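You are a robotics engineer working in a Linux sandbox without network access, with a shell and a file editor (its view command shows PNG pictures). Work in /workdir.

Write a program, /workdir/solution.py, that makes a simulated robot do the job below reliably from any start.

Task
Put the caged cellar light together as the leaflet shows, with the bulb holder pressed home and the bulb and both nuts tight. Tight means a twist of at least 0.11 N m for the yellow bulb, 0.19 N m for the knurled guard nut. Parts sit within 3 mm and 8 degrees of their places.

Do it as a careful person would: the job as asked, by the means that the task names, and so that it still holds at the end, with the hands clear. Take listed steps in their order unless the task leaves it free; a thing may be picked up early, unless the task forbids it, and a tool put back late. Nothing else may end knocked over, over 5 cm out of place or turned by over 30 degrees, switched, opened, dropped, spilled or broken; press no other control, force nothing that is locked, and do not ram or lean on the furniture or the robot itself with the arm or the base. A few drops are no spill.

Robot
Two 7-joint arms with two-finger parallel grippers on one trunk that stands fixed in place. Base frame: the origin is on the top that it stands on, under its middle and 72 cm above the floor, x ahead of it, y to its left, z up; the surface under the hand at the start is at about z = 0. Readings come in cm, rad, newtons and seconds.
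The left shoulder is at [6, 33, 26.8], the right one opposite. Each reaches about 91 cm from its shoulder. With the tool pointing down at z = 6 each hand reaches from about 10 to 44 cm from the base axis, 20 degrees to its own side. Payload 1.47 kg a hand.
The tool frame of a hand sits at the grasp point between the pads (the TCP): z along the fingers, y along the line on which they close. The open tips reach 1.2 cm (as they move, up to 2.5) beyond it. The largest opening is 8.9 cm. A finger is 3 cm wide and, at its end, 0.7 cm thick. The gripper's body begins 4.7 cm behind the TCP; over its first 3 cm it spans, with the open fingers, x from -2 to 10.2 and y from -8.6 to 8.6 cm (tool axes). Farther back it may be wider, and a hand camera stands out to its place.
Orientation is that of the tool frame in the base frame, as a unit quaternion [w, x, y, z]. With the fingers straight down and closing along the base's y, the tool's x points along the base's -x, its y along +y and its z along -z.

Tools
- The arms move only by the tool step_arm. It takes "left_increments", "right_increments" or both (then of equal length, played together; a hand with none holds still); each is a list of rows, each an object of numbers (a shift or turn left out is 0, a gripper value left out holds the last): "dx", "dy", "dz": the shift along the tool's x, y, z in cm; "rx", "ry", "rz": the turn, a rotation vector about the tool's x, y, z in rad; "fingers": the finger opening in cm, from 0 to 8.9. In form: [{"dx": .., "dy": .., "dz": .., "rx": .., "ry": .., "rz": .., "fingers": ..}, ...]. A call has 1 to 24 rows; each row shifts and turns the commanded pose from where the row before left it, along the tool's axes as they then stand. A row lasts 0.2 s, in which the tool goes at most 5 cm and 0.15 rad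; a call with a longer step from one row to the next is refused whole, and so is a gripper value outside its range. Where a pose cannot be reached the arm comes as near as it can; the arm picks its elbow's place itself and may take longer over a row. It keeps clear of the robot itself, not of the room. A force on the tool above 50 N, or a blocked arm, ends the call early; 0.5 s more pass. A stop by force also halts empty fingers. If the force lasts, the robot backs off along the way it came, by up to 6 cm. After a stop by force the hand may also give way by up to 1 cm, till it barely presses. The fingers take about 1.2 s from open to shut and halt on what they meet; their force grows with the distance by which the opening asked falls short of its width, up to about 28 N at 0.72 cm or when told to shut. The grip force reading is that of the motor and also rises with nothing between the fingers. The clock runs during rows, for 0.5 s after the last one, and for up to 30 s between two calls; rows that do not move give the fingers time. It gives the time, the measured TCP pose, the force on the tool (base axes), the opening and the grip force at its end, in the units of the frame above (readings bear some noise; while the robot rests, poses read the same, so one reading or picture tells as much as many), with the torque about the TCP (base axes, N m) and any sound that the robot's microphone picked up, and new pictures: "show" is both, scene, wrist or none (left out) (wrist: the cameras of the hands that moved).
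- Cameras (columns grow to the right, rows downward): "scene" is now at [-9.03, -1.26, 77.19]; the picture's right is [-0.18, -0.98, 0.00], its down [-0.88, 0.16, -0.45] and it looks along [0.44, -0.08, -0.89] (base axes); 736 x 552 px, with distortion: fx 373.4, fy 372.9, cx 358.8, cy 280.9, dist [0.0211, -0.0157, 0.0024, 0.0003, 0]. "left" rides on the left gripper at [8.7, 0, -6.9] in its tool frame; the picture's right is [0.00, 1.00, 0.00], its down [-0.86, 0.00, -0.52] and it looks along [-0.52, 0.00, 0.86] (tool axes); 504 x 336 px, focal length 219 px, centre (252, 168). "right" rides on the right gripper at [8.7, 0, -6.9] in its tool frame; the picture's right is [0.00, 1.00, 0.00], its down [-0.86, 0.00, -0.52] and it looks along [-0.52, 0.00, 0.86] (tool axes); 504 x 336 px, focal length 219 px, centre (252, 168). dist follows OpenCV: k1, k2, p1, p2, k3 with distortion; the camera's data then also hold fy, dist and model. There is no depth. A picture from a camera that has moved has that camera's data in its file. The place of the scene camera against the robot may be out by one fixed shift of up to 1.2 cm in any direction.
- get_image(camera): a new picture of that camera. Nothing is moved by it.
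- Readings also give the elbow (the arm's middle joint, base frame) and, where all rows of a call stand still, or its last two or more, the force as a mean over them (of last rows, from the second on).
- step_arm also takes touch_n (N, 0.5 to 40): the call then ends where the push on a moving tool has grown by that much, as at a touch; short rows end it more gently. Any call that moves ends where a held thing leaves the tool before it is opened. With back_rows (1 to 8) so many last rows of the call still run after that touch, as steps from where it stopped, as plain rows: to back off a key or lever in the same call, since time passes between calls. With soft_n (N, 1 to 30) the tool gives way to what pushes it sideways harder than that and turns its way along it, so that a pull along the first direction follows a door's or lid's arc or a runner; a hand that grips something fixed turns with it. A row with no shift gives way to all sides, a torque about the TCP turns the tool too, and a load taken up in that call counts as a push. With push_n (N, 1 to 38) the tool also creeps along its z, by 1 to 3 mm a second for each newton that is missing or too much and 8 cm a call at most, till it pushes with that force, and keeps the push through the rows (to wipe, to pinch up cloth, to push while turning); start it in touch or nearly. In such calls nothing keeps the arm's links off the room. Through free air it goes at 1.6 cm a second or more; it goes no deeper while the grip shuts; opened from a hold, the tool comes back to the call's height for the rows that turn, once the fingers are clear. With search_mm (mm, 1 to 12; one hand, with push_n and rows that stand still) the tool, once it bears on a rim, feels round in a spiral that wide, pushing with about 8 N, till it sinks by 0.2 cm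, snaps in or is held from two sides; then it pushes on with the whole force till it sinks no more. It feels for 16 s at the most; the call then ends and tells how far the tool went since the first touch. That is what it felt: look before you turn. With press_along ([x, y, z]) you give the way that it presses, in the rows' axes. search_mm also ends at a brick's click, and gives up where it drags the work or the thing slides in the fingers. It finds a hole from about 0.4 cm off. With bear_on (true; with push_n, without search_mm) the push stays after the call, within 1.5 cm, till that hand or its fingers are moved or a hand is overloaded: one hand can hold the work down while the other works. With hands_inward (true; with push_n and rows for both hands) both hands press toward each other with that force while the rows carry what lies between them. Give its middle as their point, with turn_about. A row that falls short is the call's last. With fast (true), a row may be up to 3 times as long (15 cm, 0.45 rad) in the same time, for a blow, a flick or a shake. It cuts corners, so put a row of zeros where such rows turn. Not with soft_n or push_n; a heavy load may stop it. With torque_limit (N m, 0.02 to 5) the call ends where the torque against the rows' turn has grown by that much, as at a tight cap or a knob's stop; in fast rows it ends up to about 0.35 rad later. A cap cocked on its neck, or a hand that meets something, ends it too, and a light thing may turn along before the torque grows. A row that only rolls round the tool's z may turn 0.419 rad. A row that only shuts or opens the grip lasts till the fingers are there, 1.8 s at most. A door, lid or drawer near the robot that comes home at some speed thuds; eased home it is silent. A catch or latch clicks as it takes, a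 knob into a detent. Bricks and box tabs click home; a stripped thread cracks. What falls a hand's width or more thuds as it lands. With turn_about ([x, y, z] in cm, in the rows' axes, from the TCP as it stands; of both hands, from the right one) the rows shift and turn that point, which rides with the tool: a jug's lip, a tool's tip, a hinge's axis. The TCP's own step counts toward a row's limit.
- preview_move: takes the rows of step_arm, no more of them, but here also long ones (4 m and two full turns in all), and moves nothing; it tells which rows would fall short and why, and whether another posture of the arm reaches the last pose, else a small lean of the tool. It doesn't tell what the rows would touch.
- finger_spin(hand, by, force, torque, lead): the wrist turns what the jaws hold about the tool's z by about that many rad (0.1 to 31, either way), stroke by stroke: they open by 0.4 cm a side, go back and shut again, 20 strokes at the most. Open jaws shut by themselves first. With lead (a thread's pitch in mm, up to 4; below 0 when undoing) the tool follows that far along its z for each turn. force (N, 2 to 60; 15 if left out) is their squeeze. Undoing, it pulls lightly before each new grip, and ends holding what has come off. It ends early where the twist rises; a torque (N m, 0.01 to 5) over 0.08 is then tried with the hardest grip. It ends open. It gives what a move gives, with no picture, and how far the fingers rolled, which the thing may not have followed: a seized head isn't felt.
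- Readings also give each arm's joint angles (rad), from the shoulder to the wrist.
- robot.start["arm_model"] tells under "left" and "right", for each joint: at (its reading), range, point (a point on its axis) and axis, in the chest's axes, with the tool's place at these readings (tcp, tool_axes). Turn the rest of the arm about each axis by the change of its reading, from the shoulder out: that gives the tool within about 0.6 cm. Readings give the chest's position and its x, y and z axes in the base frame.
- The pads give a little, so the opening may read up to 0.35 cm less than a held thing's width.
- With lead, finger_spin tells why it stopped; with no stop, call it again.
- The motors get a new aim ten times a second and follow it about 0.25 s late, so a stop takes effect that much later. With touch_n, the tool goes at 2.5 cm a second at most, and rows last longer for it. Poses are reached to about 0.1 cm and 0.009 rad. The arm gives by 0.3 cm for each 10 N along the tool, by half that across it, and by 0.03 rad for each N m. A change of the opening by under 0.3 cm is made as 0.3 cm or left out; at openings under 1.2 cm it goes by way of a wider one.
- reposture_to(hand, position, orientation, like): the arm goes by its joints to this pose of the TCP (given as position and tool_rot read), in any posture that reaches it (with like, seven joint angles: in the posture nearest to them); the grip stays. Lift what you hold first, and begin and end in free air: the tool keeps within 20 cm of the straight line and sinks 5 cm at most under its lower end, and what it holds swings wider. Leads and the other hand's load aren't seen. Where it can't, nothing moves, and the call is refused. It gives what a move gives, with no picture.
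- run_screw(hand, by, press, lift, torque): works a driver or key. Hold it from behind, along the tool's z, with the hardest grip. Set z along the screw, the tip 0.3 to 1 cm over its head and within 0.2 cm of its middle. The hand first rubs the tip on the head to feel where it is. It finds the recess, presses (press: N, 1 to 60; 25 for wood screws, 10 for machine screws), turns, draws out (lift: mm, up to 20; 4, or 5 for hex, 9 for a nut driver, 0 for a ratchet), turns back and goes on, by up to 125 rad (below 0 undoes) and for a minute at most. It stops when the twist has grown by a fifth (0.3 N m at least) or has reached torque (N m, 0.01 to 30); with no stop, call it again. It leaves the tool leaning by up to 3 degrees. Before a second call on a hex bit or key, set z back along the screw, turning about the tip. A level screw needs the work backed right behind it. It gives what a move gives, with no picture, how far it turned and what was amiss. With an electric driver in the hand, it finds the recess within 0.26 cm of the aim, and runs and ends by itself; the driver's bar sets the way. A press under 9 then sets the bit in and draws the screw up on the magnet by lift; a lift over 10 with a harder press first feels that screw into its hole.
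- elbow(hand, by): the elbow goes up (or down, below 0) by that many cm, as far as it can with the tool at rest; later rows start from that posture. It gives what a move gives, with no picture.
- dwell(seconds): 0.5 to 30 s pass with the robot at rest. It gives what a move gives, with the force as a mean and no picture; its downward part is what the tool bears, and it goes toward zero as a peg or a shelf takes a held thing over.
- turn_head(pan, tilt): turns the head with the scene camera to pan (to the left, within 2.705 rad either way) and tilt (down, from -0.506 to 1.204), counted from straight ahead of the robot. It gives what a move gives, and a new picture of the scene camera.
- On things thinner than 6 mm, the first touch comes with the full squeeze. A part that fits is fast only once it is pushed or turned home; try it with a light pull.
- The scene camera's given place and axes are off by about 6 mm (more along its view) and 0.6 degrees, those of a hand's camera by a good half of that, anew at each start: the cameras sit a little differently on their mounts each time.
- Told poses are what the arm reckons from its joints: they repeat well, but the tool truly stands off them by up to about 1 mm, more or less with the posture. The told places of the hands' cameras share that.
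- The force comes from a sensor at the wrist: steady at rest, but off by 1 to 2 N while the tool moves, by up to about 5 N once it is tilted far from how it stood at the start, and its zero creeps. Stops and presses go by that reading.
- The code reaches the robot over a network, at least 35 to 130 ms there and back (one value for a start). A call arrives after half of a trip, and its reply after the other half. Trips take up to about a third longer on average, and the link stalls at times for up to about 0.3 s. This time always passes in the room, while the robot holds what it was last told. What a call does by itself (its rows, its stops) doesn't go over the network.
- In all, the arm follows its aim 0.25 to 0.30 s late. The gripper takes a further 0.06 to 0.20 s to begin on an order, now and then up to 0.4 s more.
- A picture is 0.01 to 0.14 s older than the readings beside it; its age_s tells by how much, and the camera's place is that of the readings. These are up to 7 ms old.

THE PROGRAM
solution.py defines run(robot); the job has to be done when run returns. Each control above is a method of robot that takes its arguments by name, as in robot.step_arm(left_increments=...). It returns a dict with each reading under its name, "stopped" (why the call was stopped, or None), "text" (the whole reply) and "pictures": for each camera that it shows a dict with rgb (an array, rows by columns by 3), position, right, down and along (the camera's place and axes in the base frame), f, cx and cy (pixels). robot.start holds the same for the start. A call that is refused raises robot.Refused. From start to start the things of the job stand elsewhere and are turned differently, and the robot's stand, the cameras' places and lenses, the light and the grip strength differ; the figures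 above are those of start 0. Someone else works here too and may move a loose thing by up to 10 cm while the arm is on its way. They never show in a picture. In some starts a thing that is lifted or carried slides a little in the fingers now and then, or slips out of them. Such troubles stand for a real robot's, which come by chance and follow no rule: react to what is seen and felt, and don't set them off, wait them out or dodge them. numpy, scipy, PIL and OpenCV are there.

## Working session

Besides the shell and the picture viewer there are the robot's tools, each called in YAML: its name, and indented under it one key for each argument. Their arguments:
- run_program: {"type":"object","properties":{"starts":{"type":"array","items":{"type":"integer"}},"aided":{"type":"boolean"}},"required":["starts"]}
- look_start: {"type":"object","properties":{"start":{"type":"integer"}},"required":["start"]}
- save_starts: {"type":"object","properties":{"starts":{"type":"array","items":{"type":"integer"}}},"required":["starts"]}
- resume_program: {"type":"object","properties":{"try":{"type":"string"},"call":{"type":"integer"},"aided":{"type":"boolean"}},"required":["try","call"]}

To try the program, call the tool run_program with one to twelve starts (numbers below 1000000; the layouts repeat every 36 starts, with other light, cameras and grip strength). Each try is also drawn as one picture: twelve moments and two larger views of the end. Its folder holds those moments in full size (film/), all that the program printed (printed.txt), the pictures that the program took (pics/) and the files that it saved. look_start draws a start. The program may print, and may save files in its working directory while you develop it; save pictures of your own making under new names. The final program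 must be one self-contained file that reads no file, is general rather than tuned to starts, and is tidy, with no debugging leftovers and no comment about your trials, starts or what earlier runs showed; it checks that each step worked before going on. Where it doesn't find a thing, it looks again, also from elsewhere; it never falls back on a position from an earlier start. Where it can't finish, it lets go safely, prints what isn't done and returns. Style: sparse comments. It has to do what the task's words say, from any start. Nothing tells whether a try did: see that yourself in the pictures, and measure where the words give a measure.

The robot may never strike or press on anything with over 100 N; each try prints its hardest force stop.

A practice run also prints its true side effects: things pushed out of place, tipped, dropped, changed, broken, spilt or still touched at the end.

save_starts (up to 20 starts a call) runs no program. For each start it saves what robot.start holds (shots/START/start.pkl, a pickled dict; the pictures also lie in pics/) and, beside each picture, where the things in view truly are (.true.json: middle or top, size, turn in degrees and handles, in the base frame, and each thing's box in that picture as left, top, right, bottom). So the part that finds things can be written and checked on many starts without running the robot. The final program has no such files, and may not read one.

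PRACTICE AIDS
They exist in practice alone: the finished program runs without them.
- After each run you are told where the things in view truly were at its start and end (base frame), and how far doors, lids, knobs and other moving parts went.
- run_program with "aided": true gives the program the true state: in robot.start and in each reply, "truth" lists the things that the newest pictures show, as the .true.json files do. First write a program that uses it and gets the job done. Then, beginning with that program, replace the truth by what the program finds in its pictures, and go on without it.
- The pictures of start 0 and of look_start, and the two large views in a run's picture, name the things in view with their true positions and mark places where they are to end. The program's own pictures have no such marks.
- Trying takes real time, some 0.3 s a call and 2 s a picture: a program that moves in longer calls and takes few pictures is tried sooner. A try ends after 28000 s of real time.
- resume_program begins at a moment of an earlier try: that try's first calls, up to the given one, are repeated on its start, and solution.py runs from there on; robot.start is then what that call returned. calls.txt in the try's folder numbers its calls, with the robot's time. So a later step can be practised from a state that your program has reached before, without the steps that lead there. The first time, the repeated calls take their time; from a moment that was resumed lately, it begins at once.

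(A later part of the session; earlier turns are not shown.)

```bash
cd /workdir && cat src/d_vision.py src/f_search.py
```

```text
from c_kinematics import *  # build: drop

BINS = 8


class Mount:
    """How a camera really sits on its hand, against what is told, and how it renders the table's grey."""
    SLACK = 0.35, 0.35, 0.7, 0.006, 0.006, 0.006

    def __init__(self):
        self.offset, self.grey = np.zeros(6), (0.0, 0.0)


class View:
    """A picture, with the parts of the robot that stood in its way."""

    def __init__(self, shot, mount, tool, width, blockers):
        self.rgb, self.mount, self.tool, self.width = np.asarray(shot['rgb']), mount, tool, width
        self.blockers = [Thing(hand(width)[0], tool), *blockers]
        self.image = cv2.GaussianBlur(self.rgb.astype(np.float32), (0, 0), 0.7)
        red, green, blue = cv2.split(np.log(cv2.GaussianBlur(self.image, (0, 0), 0.9) + 8))
        self.hues = np.dstack([red - green, 2.2 * green - 1.2 * red - blue])
        u, _, v = np.linalg.svd(np.array([shot['right'], shot['down'], shot['along']]).T)
        self.told, self.focus = pose(shot['position'], u @ v), shot['f']
        self.centre, self.size = np.array([shot['cx'], shot['cy']]) - 0.5, np.array(self.rgb.shape[1::-1])
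        self.maps, self.offset, self.corrected = {}, None, None

    @property
    def T(self):
        if self.offset is not self.mount.offset:
            self.offset, self.corrected = self.mount.offset, nudged(self.told, self.mount.offset)
        return self.corrected

    @property
    def eye(self):
        return self.T[:3, 3]

    def glass_image(self):
        """The picture with its tint brought out, in which glass has an outline and shadows have little."""
        return np.dstack([0.5 * self.image, 250 * np.clip(self.hues[..., 1] - self.mount.grey[1], -0.04, 0.14)])

    def project(self, points):
        q = local(self.T, points)
        return q[..., :2] / np.maximum(q[..., 2:], 0.1) * self.focus + self.centre

    def shows(self, points, others=()):
        pixels, eye = self.project(points), self.eye
        seen = ((pixels > 3) & (pixels < self.size - 4)).all(1)
        if seen.any():
            ways = unit(points[seen] - eye)
            way = unit(ways.sum(0))
            spread = math.acos(min((ways @ way).min(), 1))
            for thing in [*self.blockers, *others]:
                if thing.T is not None and thing.meets_cone(eye, way, spread):
                    seen[seen] = ~thing.hides(points[seen], eye)
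        return seen

    def normals(self, points, tangents):
        return unit(self.project(points + 0.01 * tangents) - self.project(points))[:, ::-1] * (1, -1)

    def outline(self, thing, others):
        """The edge points of a thing that are in sight, and their normals in the picture."""
        points, tangents = thing.edges(self.eye)
        seen = self.shows(points, [thing] * (not thing.shape.clear) + [t for t in others if t is not thing])
        return points[seen], self.normals(points[seen], tangents[seen])

    def pad_outline(self):
        points, tangents = pad_edges(self.width)
        points = apply(self.tool, points)
        return points, self.normals(points, tangents @ self.tool[:3, :3].T)

    def sample(self, image, pixels):
        pixels = np.asarray(pixels, np.float32)
        return cv2.remap(image, pixels[..., 0], pixels[..., 1], cv2.INTER_LINEAR, borderMode=cv2.BORDER_REPLICATE)

    def nearest_edges(self, points, normals, reach, glass=False):
        """How far along each normal the likeliest edge lies, and how clear it is."""
        steps = np.arange(-reach - 1, reach + 1.01, 0.5)
        lines = self.project(points)[:, None] + steps[:, None] * normals[:, None]
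        aside = 1.2 * normals[:, None, ::-1] * (1, -1)
        left, middle, right = (self.sample(self.glass_image if glass else self.image, lines + k * aside)
                               for k in (-1, 0, 1))
        profile = (left + middle + right) / 3
        slope = np.linalg.norm(profile[:, 2:] - profile[:, :-2], axis=2)
        skew = np.linalg.norm(right - left, axis=2)[:, 2:-2] / 2.4
        before, here, after = slope[:, :-2], slope[:, 1:-1], slope[:, 2:]
        strength = np.maximum(here - 1.5 * skew - (0.7 if glass else 1.5), 0)
        strength = (here >= before) * (here > after) * strength / (strength + (2 if glass else 5))
        best = np.arange(len(points)), (strength * np.exp(-(steps[2:-2] / reach) ** 2 * 1.4)).argmax(1)
        bend = np.minimum(before - 2 * here + after, -1e-6)[best]
        return steps[2:-2][best[1]] + np.clip(0.25 * (before - after)[best] / bend, -0.25, 0.25), strength[best]

    def edge_map(self, spread, glass):
        """For each direction, how much more of an edge there is near each pixel than in other directions."""
        if (spread, glass) not in self.maps:
            image = 1.5 * self.glass_image if glass else self.image
            du, dv = (cv2.Sobel(image, -1, *order) / 8 for order in ((1, 0), (0, 1)))
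            double = (du ** 2 - dv ** 2 + 2j * du * dv).sum(2)
            slope, direction = np.sqrt(np.abs(double)), np.angle(double) / 2
            grid = np.dstack(np.meshgrid(*map(np.arange, self.size)))
            across = np.dstack([np.cos(direction), np.sin(direction)])
            crest = (slope >= self.sample(slope, grid + across)) & (slope >= self.sample(slope, grid - across))
            strength = np.maximum(slope - 2.5, 0)
            strength = crest * strength / (strength + 4)
            disc = cv2.getStructuringElement(cv2.MORPH_ELLIPSE, (2 * spread + 1,) * 2)
            maps = []
            for k in range(BINS):
                aligned = strength * np.maximum(np.cos(2 * (direction - np.pi * k / BINS)), 0) ** 3
                maps.append(cv2.GaussianBlur(cv2.dilate(aligned.astype(np.float32), disc), (0, 0), 0.5 * spread))
            self.maps[spread, glass] = np.pad(maps - 0.6 * np.mean(maps, 0), ((0, 0), (1, 1), (1, 1))).astype(np.float16)
        return self.maps[spread, glass]

    def colour_map(self, colour):
        if (colour, self.mount.grey) not in self.maps:
            hues, (low, high) = self.hues - self.mount.grey, np.transpose(colour[:2])
            inside = np.minimum(hues - low, high - hues).min(2)
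            self.maps[colour, self.mount.grey] = np.pad(np.clip(0.5 + inside / colour[2], 0, 1), 1)[None].astype(np.float16)
        return self.maps[colour, self.mount.grey]

    def answers(self, maps, layers, points, shifts):
        """The mean of the maps at the points, for each shift of them."""
        T = self.T
        a, b = local(T, points).T.astype(np.float32), (shifts @ T[:3, :3]).T.astype(np.float32)
        scale = np.float32(self.focus) / np.maximum(a[2] + b[2, :, None], 1)
        u, v = (np.clip((a[k] + b[k, :, None]) * scale + np.float32(self.centre[k] + 1.5), 0, self.size[k] + 1)
                .astype(np.int32) for k in (0, 1))
        return maps.take((layers * maps.shape[1] + v) * maps.shape[2] + u).sum(1, np.float32) / max(len(points), 1)

    def edge_answers(self, thing, shifts, spread, count=48):
        points, tangents = thing.edges(self.eye)
        some = np.linspace(0, len(points) - 1, min(len(points), 2 * count)).astype(int)
        some = some[thing.shape.clear | ~thing.hides(points[some], self.eye)]
        some = some[::max(1, round(len(some) / count))]
        normals = self.normals(points[some], tangents[some])
        bins = np.round(np.arctan2(normals[:, 1], normals[:, 0]) / np.pi * BINS).astype(np.int32) % BINS
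        return self.answers(self.edge_map(spread, thing.shape.clear), bins, points[some], shifts)

    def colour_answers(self, thing, shifts):
        """How much more of its colour there is on the thing than around it."""
        shape, maps = thing.shape, self.colour_map(thing.shape.colour)
        return (self.answers(maps, 0, apply(thing.T, shape.paint), shifts)
                - self.answers(maps, 0, apply(thing.T, shape.halo(local(thing.T, self.eye))), shifts))


class Unknown:
    """Things whose common pose is to be fitted: how far it may be off along and about the axes of a frame."""

    def __init__(self, things, slack, frame=None):
        self.things, self.slack = things, np.array(slack, float)
        self.frame = pose(things[0].middle) if frame is None else frame
        self.starts, self.step = [inverse(self.frame) @ thing.T for thing in things], np.zeros(6)

    def update(self, change):
        self.step += change
        for thing, start in zip(self.things, self.starts):
            thing.T = nudged(self.frame, self.step) @ start


def fit(unknowns, views, others=(), reaches=(5, 4, 3, 2, 2), calibrate=False):
    """Moves the things, and on request the camera mounts, until their edges lie on those in the pictures."""
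    mounts = list(dict.fromkeys(view.mount for view in views)) if calibrate else []
    targets = [(i, thing) for i, unknown in enumerate(unknowns) for thing in unknown.things]
    others = list(dict.fromkeys([*others, *(thing for _, thing in targets)]))
    first_mount, first_view = 6 * len(unknowns), 6 * (len(unknowns) + len(mounts))
    slack = np.concatenate([*(u.slack for u in unknowns), *[Mount.SLACK] * len(mounts), np.full(3 * len(views), 0.05)])
    outlines = {}
    for step, reach in enumerate(reaches):
        rows, misses, weights = [], [], []
        for (i, thing), (j, view) in itertools.product(targets + [(0, None)] * calibrate, enumerate(views)):
            place = thing.T if thing else view.tool
            if step % 2 == 0:
                points, normals = view.outline(thing, others) if thing else view.pad_outline()
                outlines[thing, view] = local(place, points), normals
            points, normals = apply(place, outlines[thing, view][0]), outlines[thing, view][1]
            if len(points) < 4:
                continue
            miss, weight = view.nearest_edges(points, normals, reach, thing and thing.shape.clear)
            T = view.T
            q = local(T, points)
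            pull = np.c_[normals, -(normals * q[:, :2]).sum(1) / q[:, 2]] * view.focus / q[:, 2:]
            J = np.zeros((len(points), len(slack)))
            if thing:
                frame, shift = unknowns[i].frame, unknowns[i].step[:3]
                own = pull @ T[:3, :3].T @ frame[:3, :3]
                J[:, 6 * i:6 * i + 6] = np.c_[own, np.cross(local(frame, points) - shift, own)]
                J[:, first_view + 3 * j:first_view + 3 * j + 3] = pull
            if calibrate:
                k = first_mount + 6 * mounts.index(view.mount)
                J[:, k:k + 6] = -np.c_[pull, np.cross(q, pull)]
            rows.append(J), misses.append(miss), weights.append(weight)
        if not rows:
            return
        J, miss, weight = map(np.concatenate, (rows, misses, weights))
        now = np.concatenate([*(u.step for u in unknowns), *(m.offset for m in mounts), np.zeros(3 * len(views))])
        change = np.zeros(len(slack))
        for _ in range(5):
            trust = weight / (1 + ((miss - J @ change) / (0.3 * reach)) ** 2) / (0.5 * reach) ** 2
            change = np.linalg.solve(J.T @ (J * trust[:, None]) + np.diag(slack ** -2),
                                     J.T @ (trust * miss) - now / slack ** 2)
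        for i, unknown in enumerate(unknowns):
            unknown.update(change[6 * i:6 * i + 6])
        for k, mount in enumerate(mounts):
            mount.offset = mount.offset + change[first_mount + 6 * k:first_mount + 6 * k + 6]


def agreement(thing, views, others=()):
    """The share of the thing's visible edges that the pictures bear out."""
    found, count = 0.0, 15
    for view in views:
        points, normals = view.outline(thing, others)
        if len(points):
            miss, strength = view.nearest_edges(points, normals, 2, thing.shape.clear)
            found, count = found + (strength * np.exp(-miss ** 2 / 1.5)).sum(), count + len(points)
    return found / count


def contrast(thing, views, others=()):
    """The share of the thing that shows its colour, less that of its surroundings."""
    others, found, count = [t for t in others if t is not thing], 0.0, 0.2
    for view in views:
        seen = view.shows(apply(thing.T, thing.shape.paint), others).mean() ** 2
        found, count = found + seen * view.colour_answers(thing, np.zeros((1, 3)))[0], count + seen
    return found / count


def likeness(thing, views, others=()):
    edges = agreement(thing, views, others)
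    return (edges + 0.7 * contrast(thing, views, others)) / 2 if thing.shape.colour else edges


def sweep(shape, R, places, views, sights, grid):
    """How well the shape matches the pictures in attitude R with its middle at each of the places."""
    total, seen = np.zeros(len(places)), np.full(len(places), 0.7)
    _, tiles = np.unique(np.floor(places[:, :2] / 14) @ (100, 1), return_inverse=True)
    for tile in range(tiles.max() + 1):
        index = np.flatnonzero(tiles == tile)
        middle = places[index].mean(0)
        model = Thing(shape, pose(middle - R @ shape.middle, R))
        for view, sight in zip(views, sights):
            chosen = index[sight[index]]
            if len(chosen):
                spread = int(np.clip(round(0.85 * grid * view.focus / norm(view.eye - middle)), 2, 6))
                total[chosen] += view.edge_answers(model, places[chosen] - middle, spread)
                if shape.colour:
                    total[chosen] += 0.5 * view.colour_answers(model, places[chosen] - middle)
                seen[chosen] += 1
    return total / seen
from e_arm import *  # build: drop

SURE = 0.3


def lattice(centre, reach, grid):
    axes = [c + grid * np.arange(-int(r / grid), int(r / grid) + 1) for c, r in zip(centre, np.broadcast_to(reach, 2))]
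    return np.stack(np.meshgrid(*axes, indexing='ij'), -1)


def level(xy, z):
    return np.concatenate([xy, np.broadcast_to(z, xy.shape[:-1])[..., None]], -1)


@functools.cache
def board_heights():
    xy = lattice((0, 0), (11, 31), 0.2)
    heights = np.zeros(xy.shape[:2])
    for z in (BOARD_TOP, 1.87, 2.0, 3.2, 4.22, 5.5):
        heights[np.minimum(BOARD.distance(level(xy, z - 0.1)), BASE.distance(level(xy, z - 0.1))) < 0] = z
    return heights


def ground(board, points):
    """The height of the table, the board or what is fixed on it under the points."""
    heights = board_heights()
    i, j = np.moveaxis((local(board.T, points)[..., :2] + (11.1, 31.1)) / 0.2, -1, 0).astype(int)
    return heights[np.clip(i, 0, heights.shape[0] - 1), np.clip(j, 0, heights.shape[1] - 1)]


def peaks(scores, places, count, apart):
    """For each of the best places, its two best pairs of attitude and place."""
    best = scores.max(0)
    for _ in range(count):
        gaps = np.linalg.norm(places[:, :2] - places[best.argmax(), :2], axis=1)
        if np.isinf(best.max()):
            return
        near = np.flatnonzero(gaps < 1.1)
        yield [(a, near[scores[a, near].argmax()]) for a in np.argsort(-scores[:, near].max(1))[:2]]
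        best[gaps < apart] = -np.inf


def standing_guesses(shape, yaws, xy, grid, views, others, count):
    """Likely poses of something large that stands on the table."""
    places = level(xy.reshape(-1, 2), shape.middle[2])
    sights, turns = [np.ones(len(places), bool)] * len(views), [turn(Z, yaw) for yaw in yaws]
    scores = np.array([sweep(shape, R, places, views, sights, grid) for R in turns])
    return [pose(places[j] - turns[a] @ shape.middle, turns[a]) for (a, j), _ in peaks(scores, places, count, 3)]


def resting_guesses(shape, tilts, xy, grid, board, views, others, count):
    """Likely poses, in pairs, of a round part that lies about."""
    places = level(xy.reshape(-1, 2), 0.0)
    places[:, 2] = ground(board, places) + min(shape.middle[2], shape.high[0])
    sights = np.array([view.shows(places, others) for view in views])
    keep = sights.any(0) & (np.min([t.distance(places + 0.3 * Z, 1) for t in others], 0) > 0)
    if shape.colour:
        radius, maps = shape.high[0], [view.colour_map(shape.colour) for view in views]
        spot, around = np.r_[circle(0.5 * radius, 0)[0], circle(0.85 * radius, 0)[0]], circle(1.5 * radius + 0.8, 0)[0]
        votes = sum(sight * (view.answers(m, 0, spot, places) - view.answers(m, 0, around, places))
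                    for view, sight, m in zip(views, sights, maps)) * keep / (sights.sum(0) + 0.7)
        near = 0.3 * (shape.high[2] - shape.low[2]) + 0.9
        blobs = [j for (_, j), in peaks(votes[None], places, count, near + 1) if votes[j] >= 0.4 * votes.max()]
        keep &= np.linalg.norm(places[:, None, :2] - places[blobs, :2], axis=2).min(1) < near
    places, sights = places[keep], sights[:, keep]
    if not len(places):
        return []
    skin, turns, middles = shape.skin - shape.middle, [], []
    for tilt in tilts:
        steps = int(np.pi * np.sin(np.radians(tilt)) * np.linalg.norm(skin, axis=1).max() / grid) + 1
        for R in (turn(Z, 360 * k / steps) @ turn(Y, tilt) for k in range(steps)):
            low = skin @ R.T
            low = low[np.argsort(low[:, 2])[:60]]
            turns.append(R)
            middles.append(level(places[:, :2], (ground(board, places[:, None] + low) - low[:, 2]).max(1)))
    scores = np.array([sweep(shape, R, middle, views, sights, grid) for R, middle in zip(turns, middles)])
    return [[pose(middles[a][j] - turns[a] @ shape.middle, turns[a]) for a, j in pair]
            for pair in peaks(scores, places, count, 2.5)]


def overlaps(thing, others):
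    points = apply(thing.T, thing.shape.skin)
    return any(t.distance(points, 0).min() < -1.3 or t.shape is thing.shape and norm(t.middle - thing.middle) < 1.6
               for t in others)


def search(part, centre, reach, board, views, others):
    """The likeliest pose of the part within reach of the centre, and how like the part it looks."""
    others = [t for t in others if t is not part]
    grid, wide = 0.25 + 0.075 * part.size, np.max(reach) > 3
    xy, best, score = lattice(centre[:2], reach, grid), None, 0.0
    for tilts in (part.tilts[:1], part.tilts[1:]) if wide else [part.tilts]:
        pairs = resting_guesses(part.core, tilts, xy, grid, board, views, others, 3 if wide else 1)
        for T in itertools.chain(*pairs, [] if part.T is None else [part.T]):
            thing = Thing(part.core, T)
            fit([Unknown([thing], (1, 1, 0.5, 0.3, 0.3, 0.3))], views, others)
            found = 0 if overlaps(thing, others) else likeness(thing, views, others)
            if found > score:
                best, score = thing.T, found
        if score > 1.35 * SURE:
            break
    return (keyed_pose(part, best, board, views, others) if score and part.key else best), score


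def keyed_pose(part, T, board, views, others):
    """Pose T turned about the part's axis to fit its key; square to the board where nothing else is seen."""
    T = pose(T[:3, 3], swing(Z, T[:3, 2]) @ board.T[:3, :3])
    scores = {a: agreement(Thing(part.key, T @ pose(R=turn(Z, a))), views, [*others, Thing(part.core, T)])
              + 0.12 * (a == 0) for a in range(-88, 92, 4)}
    thing = Thing(part.shape, T @ pose(R=turn(Z, max(scores, key=scores.get))))
    fit([Unknown([thing], (0.5, 0.5, 0.3, 0.1, 0.1, 0.05))], views, others)
    return thing.T


def settle(part, board, views, others, reaches=(3, 2, 2)):
    """Fits a part that lies about; one that nearly stands or nearly touches the ground is taken to do so."""
    up = Z * np.sign(part.axis[2])
    slack = 0.5, 0.5, 0.2, 0.08, 0.08, 0.03
    if angle(part.axis, up) < 4 + 8 / part.size:
        R, skin = swing(part.axis, up) @ part.T[:3, :3], part.core.skin
        T = pose(part.middle - R @ part.shape.middle, R)
        skin = apply(T, skin)
        gap = (skin[:, 2] - ground(board, skin)).min()
        if abs(gap) < 0.4:
            part.T, slack = shifted(T, -gap * Z), (0.5, 0.5, 0.01, 0.002, 0.002, 0.03)
    fit([Unknown([part], slack)], views, others, reaches)


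def slide_guesses(part, pinch, views):
    """Likely poses of a part that has slid and turned between the pads; these close along the y of `pinch`."""
    slides = lattice((0, 0), 1.6, 0.25).reshape(-1, 2) @ pinch[:3, [0, 2]].T
    turns = [turn(pinch[:3, 1], a) for a in range(-28, 29, 7)]
    starts = [pose(pinch[:3, 3] + R @ (part.T[:3, 3] - pinch[:3, 3]), R @ part.T[:3, :3]) for R in turns]
    scores = np.array([sweep(part.shape, T[:3, :3], apply(T, part.shape.middle) + slides, views,
                             [np.ones(len(slides), bool)] * len(views), 0.2) for T in starts])
    return [shifted(starts[a], slides[scores[a].argmax()]) for a in {4, *np.argsort(-scores.max(1))[:2]}]
```

```bash
cd /workdir && cat src/e_arm.py
```

```text
from d_vision import *  # build: drop

DOWN = np.diag([-1.0, 1.0, -1.0])
CAMERA = pose((8.7, 0, -6.9), np.array([[0, 1, 0], [-0.856, 0, -0.517], [-0.517, 0, 0.856]]).T)
GIVE = np.array([0.015, 0.015, 0.03])
PARKED = np.array([-0.7, -0.3, 0, 1.9, 0, 1.6])


class Trouble(Exception):
    """A step did not go as planned."""


def spare_room(points, needs, obstacles, enough=2.0):
    """For each set of points, the least distance to an obstacle beyond what the points need."""
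    spare, within = np.full(len(points), enough), enough + np.max(needs)
    columns = np.ascontiguousarray(points.transpose(0, 2, 1))
    low, high = columns.min(2) - within, columns.max(2) + within
    for thing in obstacles:
        box = apply(thing.T, thing.shape.corners)
        near = ((box.min(0) < high) & (box.max(0) > low)).all(1)
        if near.any():
            spare[near] = np.minimum(spare[near], (thing.distance(points[near], within) - needs).min(1))
    return spare


def carried(tools, points):
    return points @ tools[:, :3, :3].transpose(0, 2, 1) + tools[:, None, :3, 3]


def hand_room(tools, width, obstacles, load=None):
    """Spare room of the hand, and of the points that it carries, at each tool pose."""
    _, points, needs = hand(width)
    if load is not None:
        points, needs = np.r_[points, load], np.r_[needs, np.zeros(len(load))]
    spare = spare_room(carried(tools, points[::7]), needs[::7], obstacles)
    free = spare > -0.5
    if free.any():
        spare[free] = spare_room(carried(tools[free], points), needs, obstacles)
    return spare


def ranked(postures, costs):
    """The postures that are of use and differ from each other, the best first."""
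    kept = []
    for k in np.argsort(costs):
        if np.isfinite(costs[k]) and all(np.abs(postures[k] - q).max() > 0.5 for q in kept):
            kept.append(postures[k])
    return kept


class Arm:
    """One arm: where it is, where it may go, and the calls that take it there."""

    def __init__(self, rig, side):
        self.rig, self.side = rig, side
        start = rig.robot.start
        self.linkage = Linkage(start['arm_model'][side], pose(start['chest position'], np.transpose(start['chest axes'])))
        self.mount, self.caution = Mount(), 0.0
        self.held, self.grip, self.span = None, None, 0.0
        self.aimed, self.idle_force = self.pose, np.zeros(3)

    def read(self, name):
        return np.array(self.rig.state[f'{self.side}_{name}'])

    @property
    def other(self):
        return next(arm for arm in self.rig.arms if arm is not self)

    @property
    def pose(self):
        return pose(self.read('position'), Rotation.from_quat(np.roll(self.read('tool_rot'), -1)).as_matrix())

    @property
    def joints(self):
        return self.read('joint angles')

    @property
    def width(self):
        return float(self.read('width'))

    @property
    def push(self):
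        return self.read('ft_force') - self.idle_force

    def twist(self, point):
        """The torque on the hand about the upright line through the point."""
        return (self.read('wrist_torque') + np.cross(self.pose[:3, 3] - point, self.push) / 100)[2]

    @property
    def load(self):
        return apply(self.grip, self.held.shape.skin) if self.held else None

    def hold(self, part, grip):
        """Notes that the fingers have shut on the part; they centre it and square it to the grip that was meant."""
        self.held, self.span = part, self.width
        self.grip = shifted(grip, (local(self.pose, part.middle) - apply(grip, part.shape.middle)) * (1, 0, 1))
        part.T = self.pose @ self.grip

    def lose(self):
        part, self.held = self.held, None
        part.T, part.left_at = None, part.middle
        raise Trouble(f'the {part.name} has left the hand')

    def body(self, q=None):
        """The hand and the links as obstacles, now or in posture q."""
        balls, tools = self.linkage.balls(self.joints if q is None else q)
        shape = hand(self.width)[0]
        return [Thing(shape, self.pose if q is None else tools[0]),
                Thing(Shape([Balls(balls[0], Linkage.RADII)]), np.eye(4))]

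    def obstacles(self, alone=False):
        """What this arm has to keep clear of; `alone` takes the other arm as parked."""
        things = [t for t in self.rig.things if t.T is not None and t is not self.held]
        return things + [self.other.linkage.column] + ([] if alone else self.other.body())

    def links_room(self, q, obstacles):
        balls, tools = self.linkage.balls(q)
        outer = np.concatenate([balls[:, 6:], carried(tools, np.array([(9.3, 0, -8.3), (0, 5, -4), (0, -5, -4), Z]))], 1)
        radii = np.r_[Linkage.RADII[6:], 3.2, 4, 4, 4]
        gaps = np.linalg.norm(outer[:, 3:, None] - balls[:, None, :7], axis=-1) - radii[3:, None] - Linkage.RADII[:7]
        return np.minimum.reduce([spare_room(balls, Linkage.RADII, obstacles, 4.0), gaps.min((1, 2)),
                                  spare_room(outer, radii, [self.linkage.column], 4.0)]) - self.caution

    def postures(self, paths, obstacles, seeds=4):
        """For each path of tool poses, some first postures and the cost of following it from them."""
        count = len(paths)
        starts = np.concatenate([self.linkage.seeds(paths[:, 0], seeds), np.tile(self.joints, (count, 1, 1))], 1)
        paths = np.repeat(paths, seeds + 1, 0)
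        q, cost = starts.reshape(-1, 7), np.zeros(len(paths))
        live, first = np.arange(len(paths)), np.zeros((len(paths), 7))
        for k in range(paths.shape[1]):
            reached, fine = self.linkage.solve(paths[live, k], q)
            if k:
                fine &= np.abs(reached - q).max(1) < 1.3
            else:
                first = reached
            room = self.links_room(reached, obstacles)
            fine &= room > 0.3
            cost[live] = np.maximum(cost[live], self.linkage.strain(reached) + 0.15 * (4 - room))
            cost[live[~fine]] = np.inf
            live, q = live[fine], reached[fine]
            if not len(live):
                break
        across = np.maximum(-paths[:, 0, 1, 3] * np.sign(self.linkage.shoulder[1]), 0)
        cost += 0.04 * np.abs(first - self.joints).sum(1) + 0.025 * across + self.rig.whims(len(cost))
        return first.reshape(count, -1, 7), cost.reshape(count, -1)

    def efforts(self, paths, obstacles, seeds=4):
        return self.postures(paths, obstacles, seeds)[1].min(1)

    def postures_for(self, path, obstacles):
        q, cost = self.postures(np.array([path]), obstacles, 12)
        return ranked(q[0], cost[0])

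    def passable(self, a, b, obstacles):
        q = np.linspace(a, b, int(np.abs(b - a).max() / 0.05) + 2)
        room = self.links_room(q, obstacles)
        if room.min() < min(0.5, room[0]) - 0.2:
            return False
        tools = self.linkage.chain(q)[2]
        room = hand_room(tools, self.width, obstacles, self.load)
        gone = np.r_[0, np.cumsum(np.linalg.norm(np.diff(tools[:, :3, 3], axis=0), axis=1))]
        needed = np.minimum(np.minimum(room[0] + 0.15 * gone, room[-1] + 0.15 * (gone[-1] - gone)), 1.9) - 0.2
        return bool((room >= needed).all())

    def raised(self, q, by):
        return self.linkage.solve(shifted(self.linkage.chain(q)[2][0], by * Z), q)[0][0]

    def aloft(self, q):
        """The posture straight above q in which the arm is clear of all that may lie about."""
        for _ in range(12):
            if min(hand_room(self.linkage.chain(q)[2], self.width, [self.rig.canopy], self.load)[0],
                   spare_room(self.linkage.balls(q)[0], Linkage.RADII, [self.rig.canopy])[0]) > 1.5:
                break
            q = self.raised(q, 2.5)
        return q

    def route(self, goal, high):
        """Postures by which the joints get to the goal without meeting anything."""
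        start, end, obstacles = self.joints, goal, self.obstacles()
        if high:
            start, end = self.aloft(start), self.aloft(end)
            if not (self.passable(self.joints, start, obstacles) and self.passable(goal, end, obstacles)):
                return
            obstacles.append(self.rig.canopy)

        def options():
            yield []
            for by in (5, 10, 16, 24, 32):
                up, down = self.raised(start, by), self.raised(end, by)
                yield from ([up], [down], [self.raised((start + end) / 2, by)], [up, down])
            rng = np.random.default_rng(0)
            for k in range(120):
                via = self.raised((start + end) / 2 + rng.normal(0, 0.15 + k / 150, 7), 10)
                yield [self.raised(start, 4 * (k % 4)), via, self.raised(end, 4 * (k // 4 % 4))]

        for vias in options():
            stops = [start, *vias, end]
            if vias and hand_room(self.linkage.chain(vias)[2], self.width, obstacles, self.load).min() < 0:
                continue
            if all(self.passable(a, b, obstacles) for a, b in zip(stops, stops[1:])):
                return [*stops, goal]

    def call(self, control, goal, **arguments):
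        """Works a control that is to end at the goal, and keeps track of the pose that the arm is told to hold."""
        try:
            self.rig.state = getattr(self.rig.robot, control)(**arguments)
        except self.rig.robot.Refused as refusal:
            self.caution += 0.8
            raise Trouble(f'{control} was refused: {refusal}')
        now, way = self.pose, goal[:3, 3] - self.aimed[:3, 3]
        likely = shifted(now, -now[:3, :3] @ (GIVE * (self.push @ now[:3, :3])))
        if self.rig.state['stopped'] and norm(way) > 0.01:
            goal = between(self.aimed, goal, (now[:3, 3] - self.aimed[:3, 3]) @ way / norm(way) ** 2)
        lost = norm(goal[:3, 3] - likely[:3, 3]) > 0.18 or norm(turn_between(goal, now)) > 0.025
        self.aimed = goal if not lost else likely if norm(self.push) > 3 else now
        if self.held:
            self.held.T = now @ self.grip
            if self.width < 0.55 * self.span or 'left the tool' in (self.rig.state['stopped'] or ''):
                self.lose()
        return self.rig.state['stopped']

    def swing_to(self, q, depth=0):
        tools = self.linkage.chain(np.linspace(self.joints, q, 13))[2]
        points = tools[:, :3, 3]
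        bulge = np.linalg.norm(points - np.linspace(points[0], points[-1], 13), axis=1).max()
        if depth < 3 and (bulge > 14 or points[:, 2].min() < min(points[0, 2], points[-1, 2]) - 3):
            self.swing_to((self.joints + q) / 2, depth + 1)
            return self.swing_to(q, depth + 1)
        quaternion = np.roll(Rotation.from_matrix(tools[-1, :3, :3]).as_quat(), 1)
        stopped = self.call('reposture_to', tools[-1], hand=self.side, position=points[-1].tolist(),
                            orientation=quaternion.tolist(), like=q.tolist())
        if stopped:
            raise Trouble(f'the {self.side} arm was stopped: {stopped}')
        self.idle_force = self.read('ft_force')

    def back_out(self):
        """Leaves a tight place in a straight line, the way that keeps most room."""
        back, obstacles = -self.aimed[:3, 2], self.obstacles()
        ways = [Z, back, unit(Z + back), *unit(circle(1, 1.5, count=8)[0])]
        paths = np.array([[shifted(self.aimed, by * way) for by in np.arange(0.5, 8.1, 0.5)] for way in ways])
        room = np.array([hand_room(path, self.width, obstacles, self.load) for path in paths])
        q, fine = self.linkage.solve(paths[:, -1], np.tile(self.joints, (len(ways), 1)))
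        merit = 3 * np.minimum(room.min(1), 0.3) + np.minimum(room[:, -1], self.links_room(q, obstacles)) + np.array(ways)[:, 2]
        self.follow(paths[(merit - 9 * ~fine).argmax()], touch_n=8)

    def travel(self, goals):
        """Goes to the first of the postures to which there is a free way, high over the work if there is one."""
        for attempt in range(3 * bool(goals)):
            if attempt:
                self.back_out()
            for high, goal in itertools.product((True, False), goals[:3]):
                route = self.route(goal, high)
                if route:
                    for last, stop in zip([self.joints, *route], route):
                        if np.abs(stop - last).max() > 0.01:
                            self.swing_to(stop)
                    return
        raise Trouble(f'the {self.side} arm finds no free way')

    def park(self):
        if np.abs(self.joints[:6] - PARKED).max() > 0.1:
            self.travel([np.r_[PARKED, roll] for roll in (self.joints[6].clip(-2.6, 2.6), 0)])

    def follow(self, path, **options):
        """Takes the tool through the poses, one to a row; tells why it was stopped, if it was."""
        for k in range(0, len(path), 24):
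            stops = [self.aimed, *path[k:k + 24]]
            rows = [np.r_[local(a, b[:3, 3]), turn_between(a, b) @ a[:3, :3]].round(6) for a, b in zip(stops, stops[1:])]
            rows = [dict(zip(('dx', 'dy', 'dz', 'rx', 'ry', 'rz'), row.tolist())) for row in rows]
            stopped = self.call('step_arm', stops[-1], **{f'{self.side}_increments': rows}, **options)
            if stopped:
                return stopped

    def move(self, goal, stride=2.0, **options):
        count = int(max(norm(goal[:3, 3] - self.aimed[:3, 3]) / stride, norm(turn_between(self.aimed, goal)) / 0.1)) + 1
        return self.follow([between(self.aimed, goal, (k + 1) / count) for k in range(count)], **options)

    def lift(self, by, stride=1.0, **options):
        return self.move(shifted(self.aimed, by * Z), stride, **options)

    def press(self, force, **options):
        self.follow([self.aimed] * 6, push_n=force, press_along=(-self.aimed[2, :3]).tolist(), **options)

    def unload(self):
        """Takes back the give of the arm after it has pushed."""
        for _ in range(2):
            if norm(self.push) > 3:
                self.move(pose(self.pose[:3, 3], self.aimed[:3, :3]), 0.3)

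    def rise(self):
        q = self.aloft(self.joints)
        if np.abs(q - self.joints).max() > 0.01 and self.passable(self.joints, q, self.obstacles()):
            self.swing_to(q)

    def fingers(self, width):
        self.call('step_arm', self.aimed, **{f'{self.side}_increments': [{'fingers': float(np.clip(width, 0, OPEN))}]})
        return self.width

    def view(self, reply):
        return View(reply['pictures'][self.side], self.mount, self.pose, self.width, self.other.body())

    def picture(self):
        return self.view(self.rig.robot.get_image(camera=self.side))

    def viewpoints(self, points, distance, elevation, bearing=None, keep_off=()):
        """The postures with the best free view of the points from near the wished place."""
        target, obstacles = np.mean(points, 0), self.obstacles() + list(keep_off)
        wishes = np.array(list(itertools.product((0, 4, 9), (0, -12, 12, -24, 24), range(0, 360, 20), (0, 90, 180, 270))))
        wishes = wishes[np.abs(wishes[:, 1] + elevation - 52) < 38]
        cost = 0.08 * wishes[:, 0] + 0.03 * np.abs(wishes[:, 1]) + 0.1 * (wishes[:, 3] > 0)
        if bearing is None:
            cost += 0.002 * np.abs(wrapped(wishes[:, 2] - heading(self.linkage.shoulder - target), 360))
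        else:
            cost += 0.012 * np.abs(wrapped(wishes[:, 2:3] - bearing, 360)).min(1)
        found, totals = [], []
        for batch in np.array_split(np.argsort(cost), len(cost) // 60):
            if cost[batch[0]] > min(totals, default=np.inf) - 0.5:
                break
            farther, higher, around, roll = wishes[batch].T
            facing = Rotation.from_euler('ZYZ', np.c_[around, -90 - elevation - higher, roll - 90], True).as_matrix()
            cameras = poses(target - (distance + farther)[:, None] * facing[..., 2], facing @ turn(X, -8))
            tools = cameras @ inverse(CAMERA)
            free = hand_room(tools, self.width, obstacles) > 1.9
            if not free.any():
                continue
            q, effort = self.postures(tools[free, None], obstacles)
            hidden = [np.mean(np.any([t.hides(points, eye) for t in obstacles if t.shape.opaque], 0)) if fine else 1
                      for eye, fine in zip(cameras[free, :3, 3], np.isfinite(effort).any(1))]
            found += list(q[np.arange(len(q)), effort.argmin(1)])
            totals += list(cost[batch][free] + effort.min(1) + 4 * np.array(hidden))
        return ranked(found, totals)
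```

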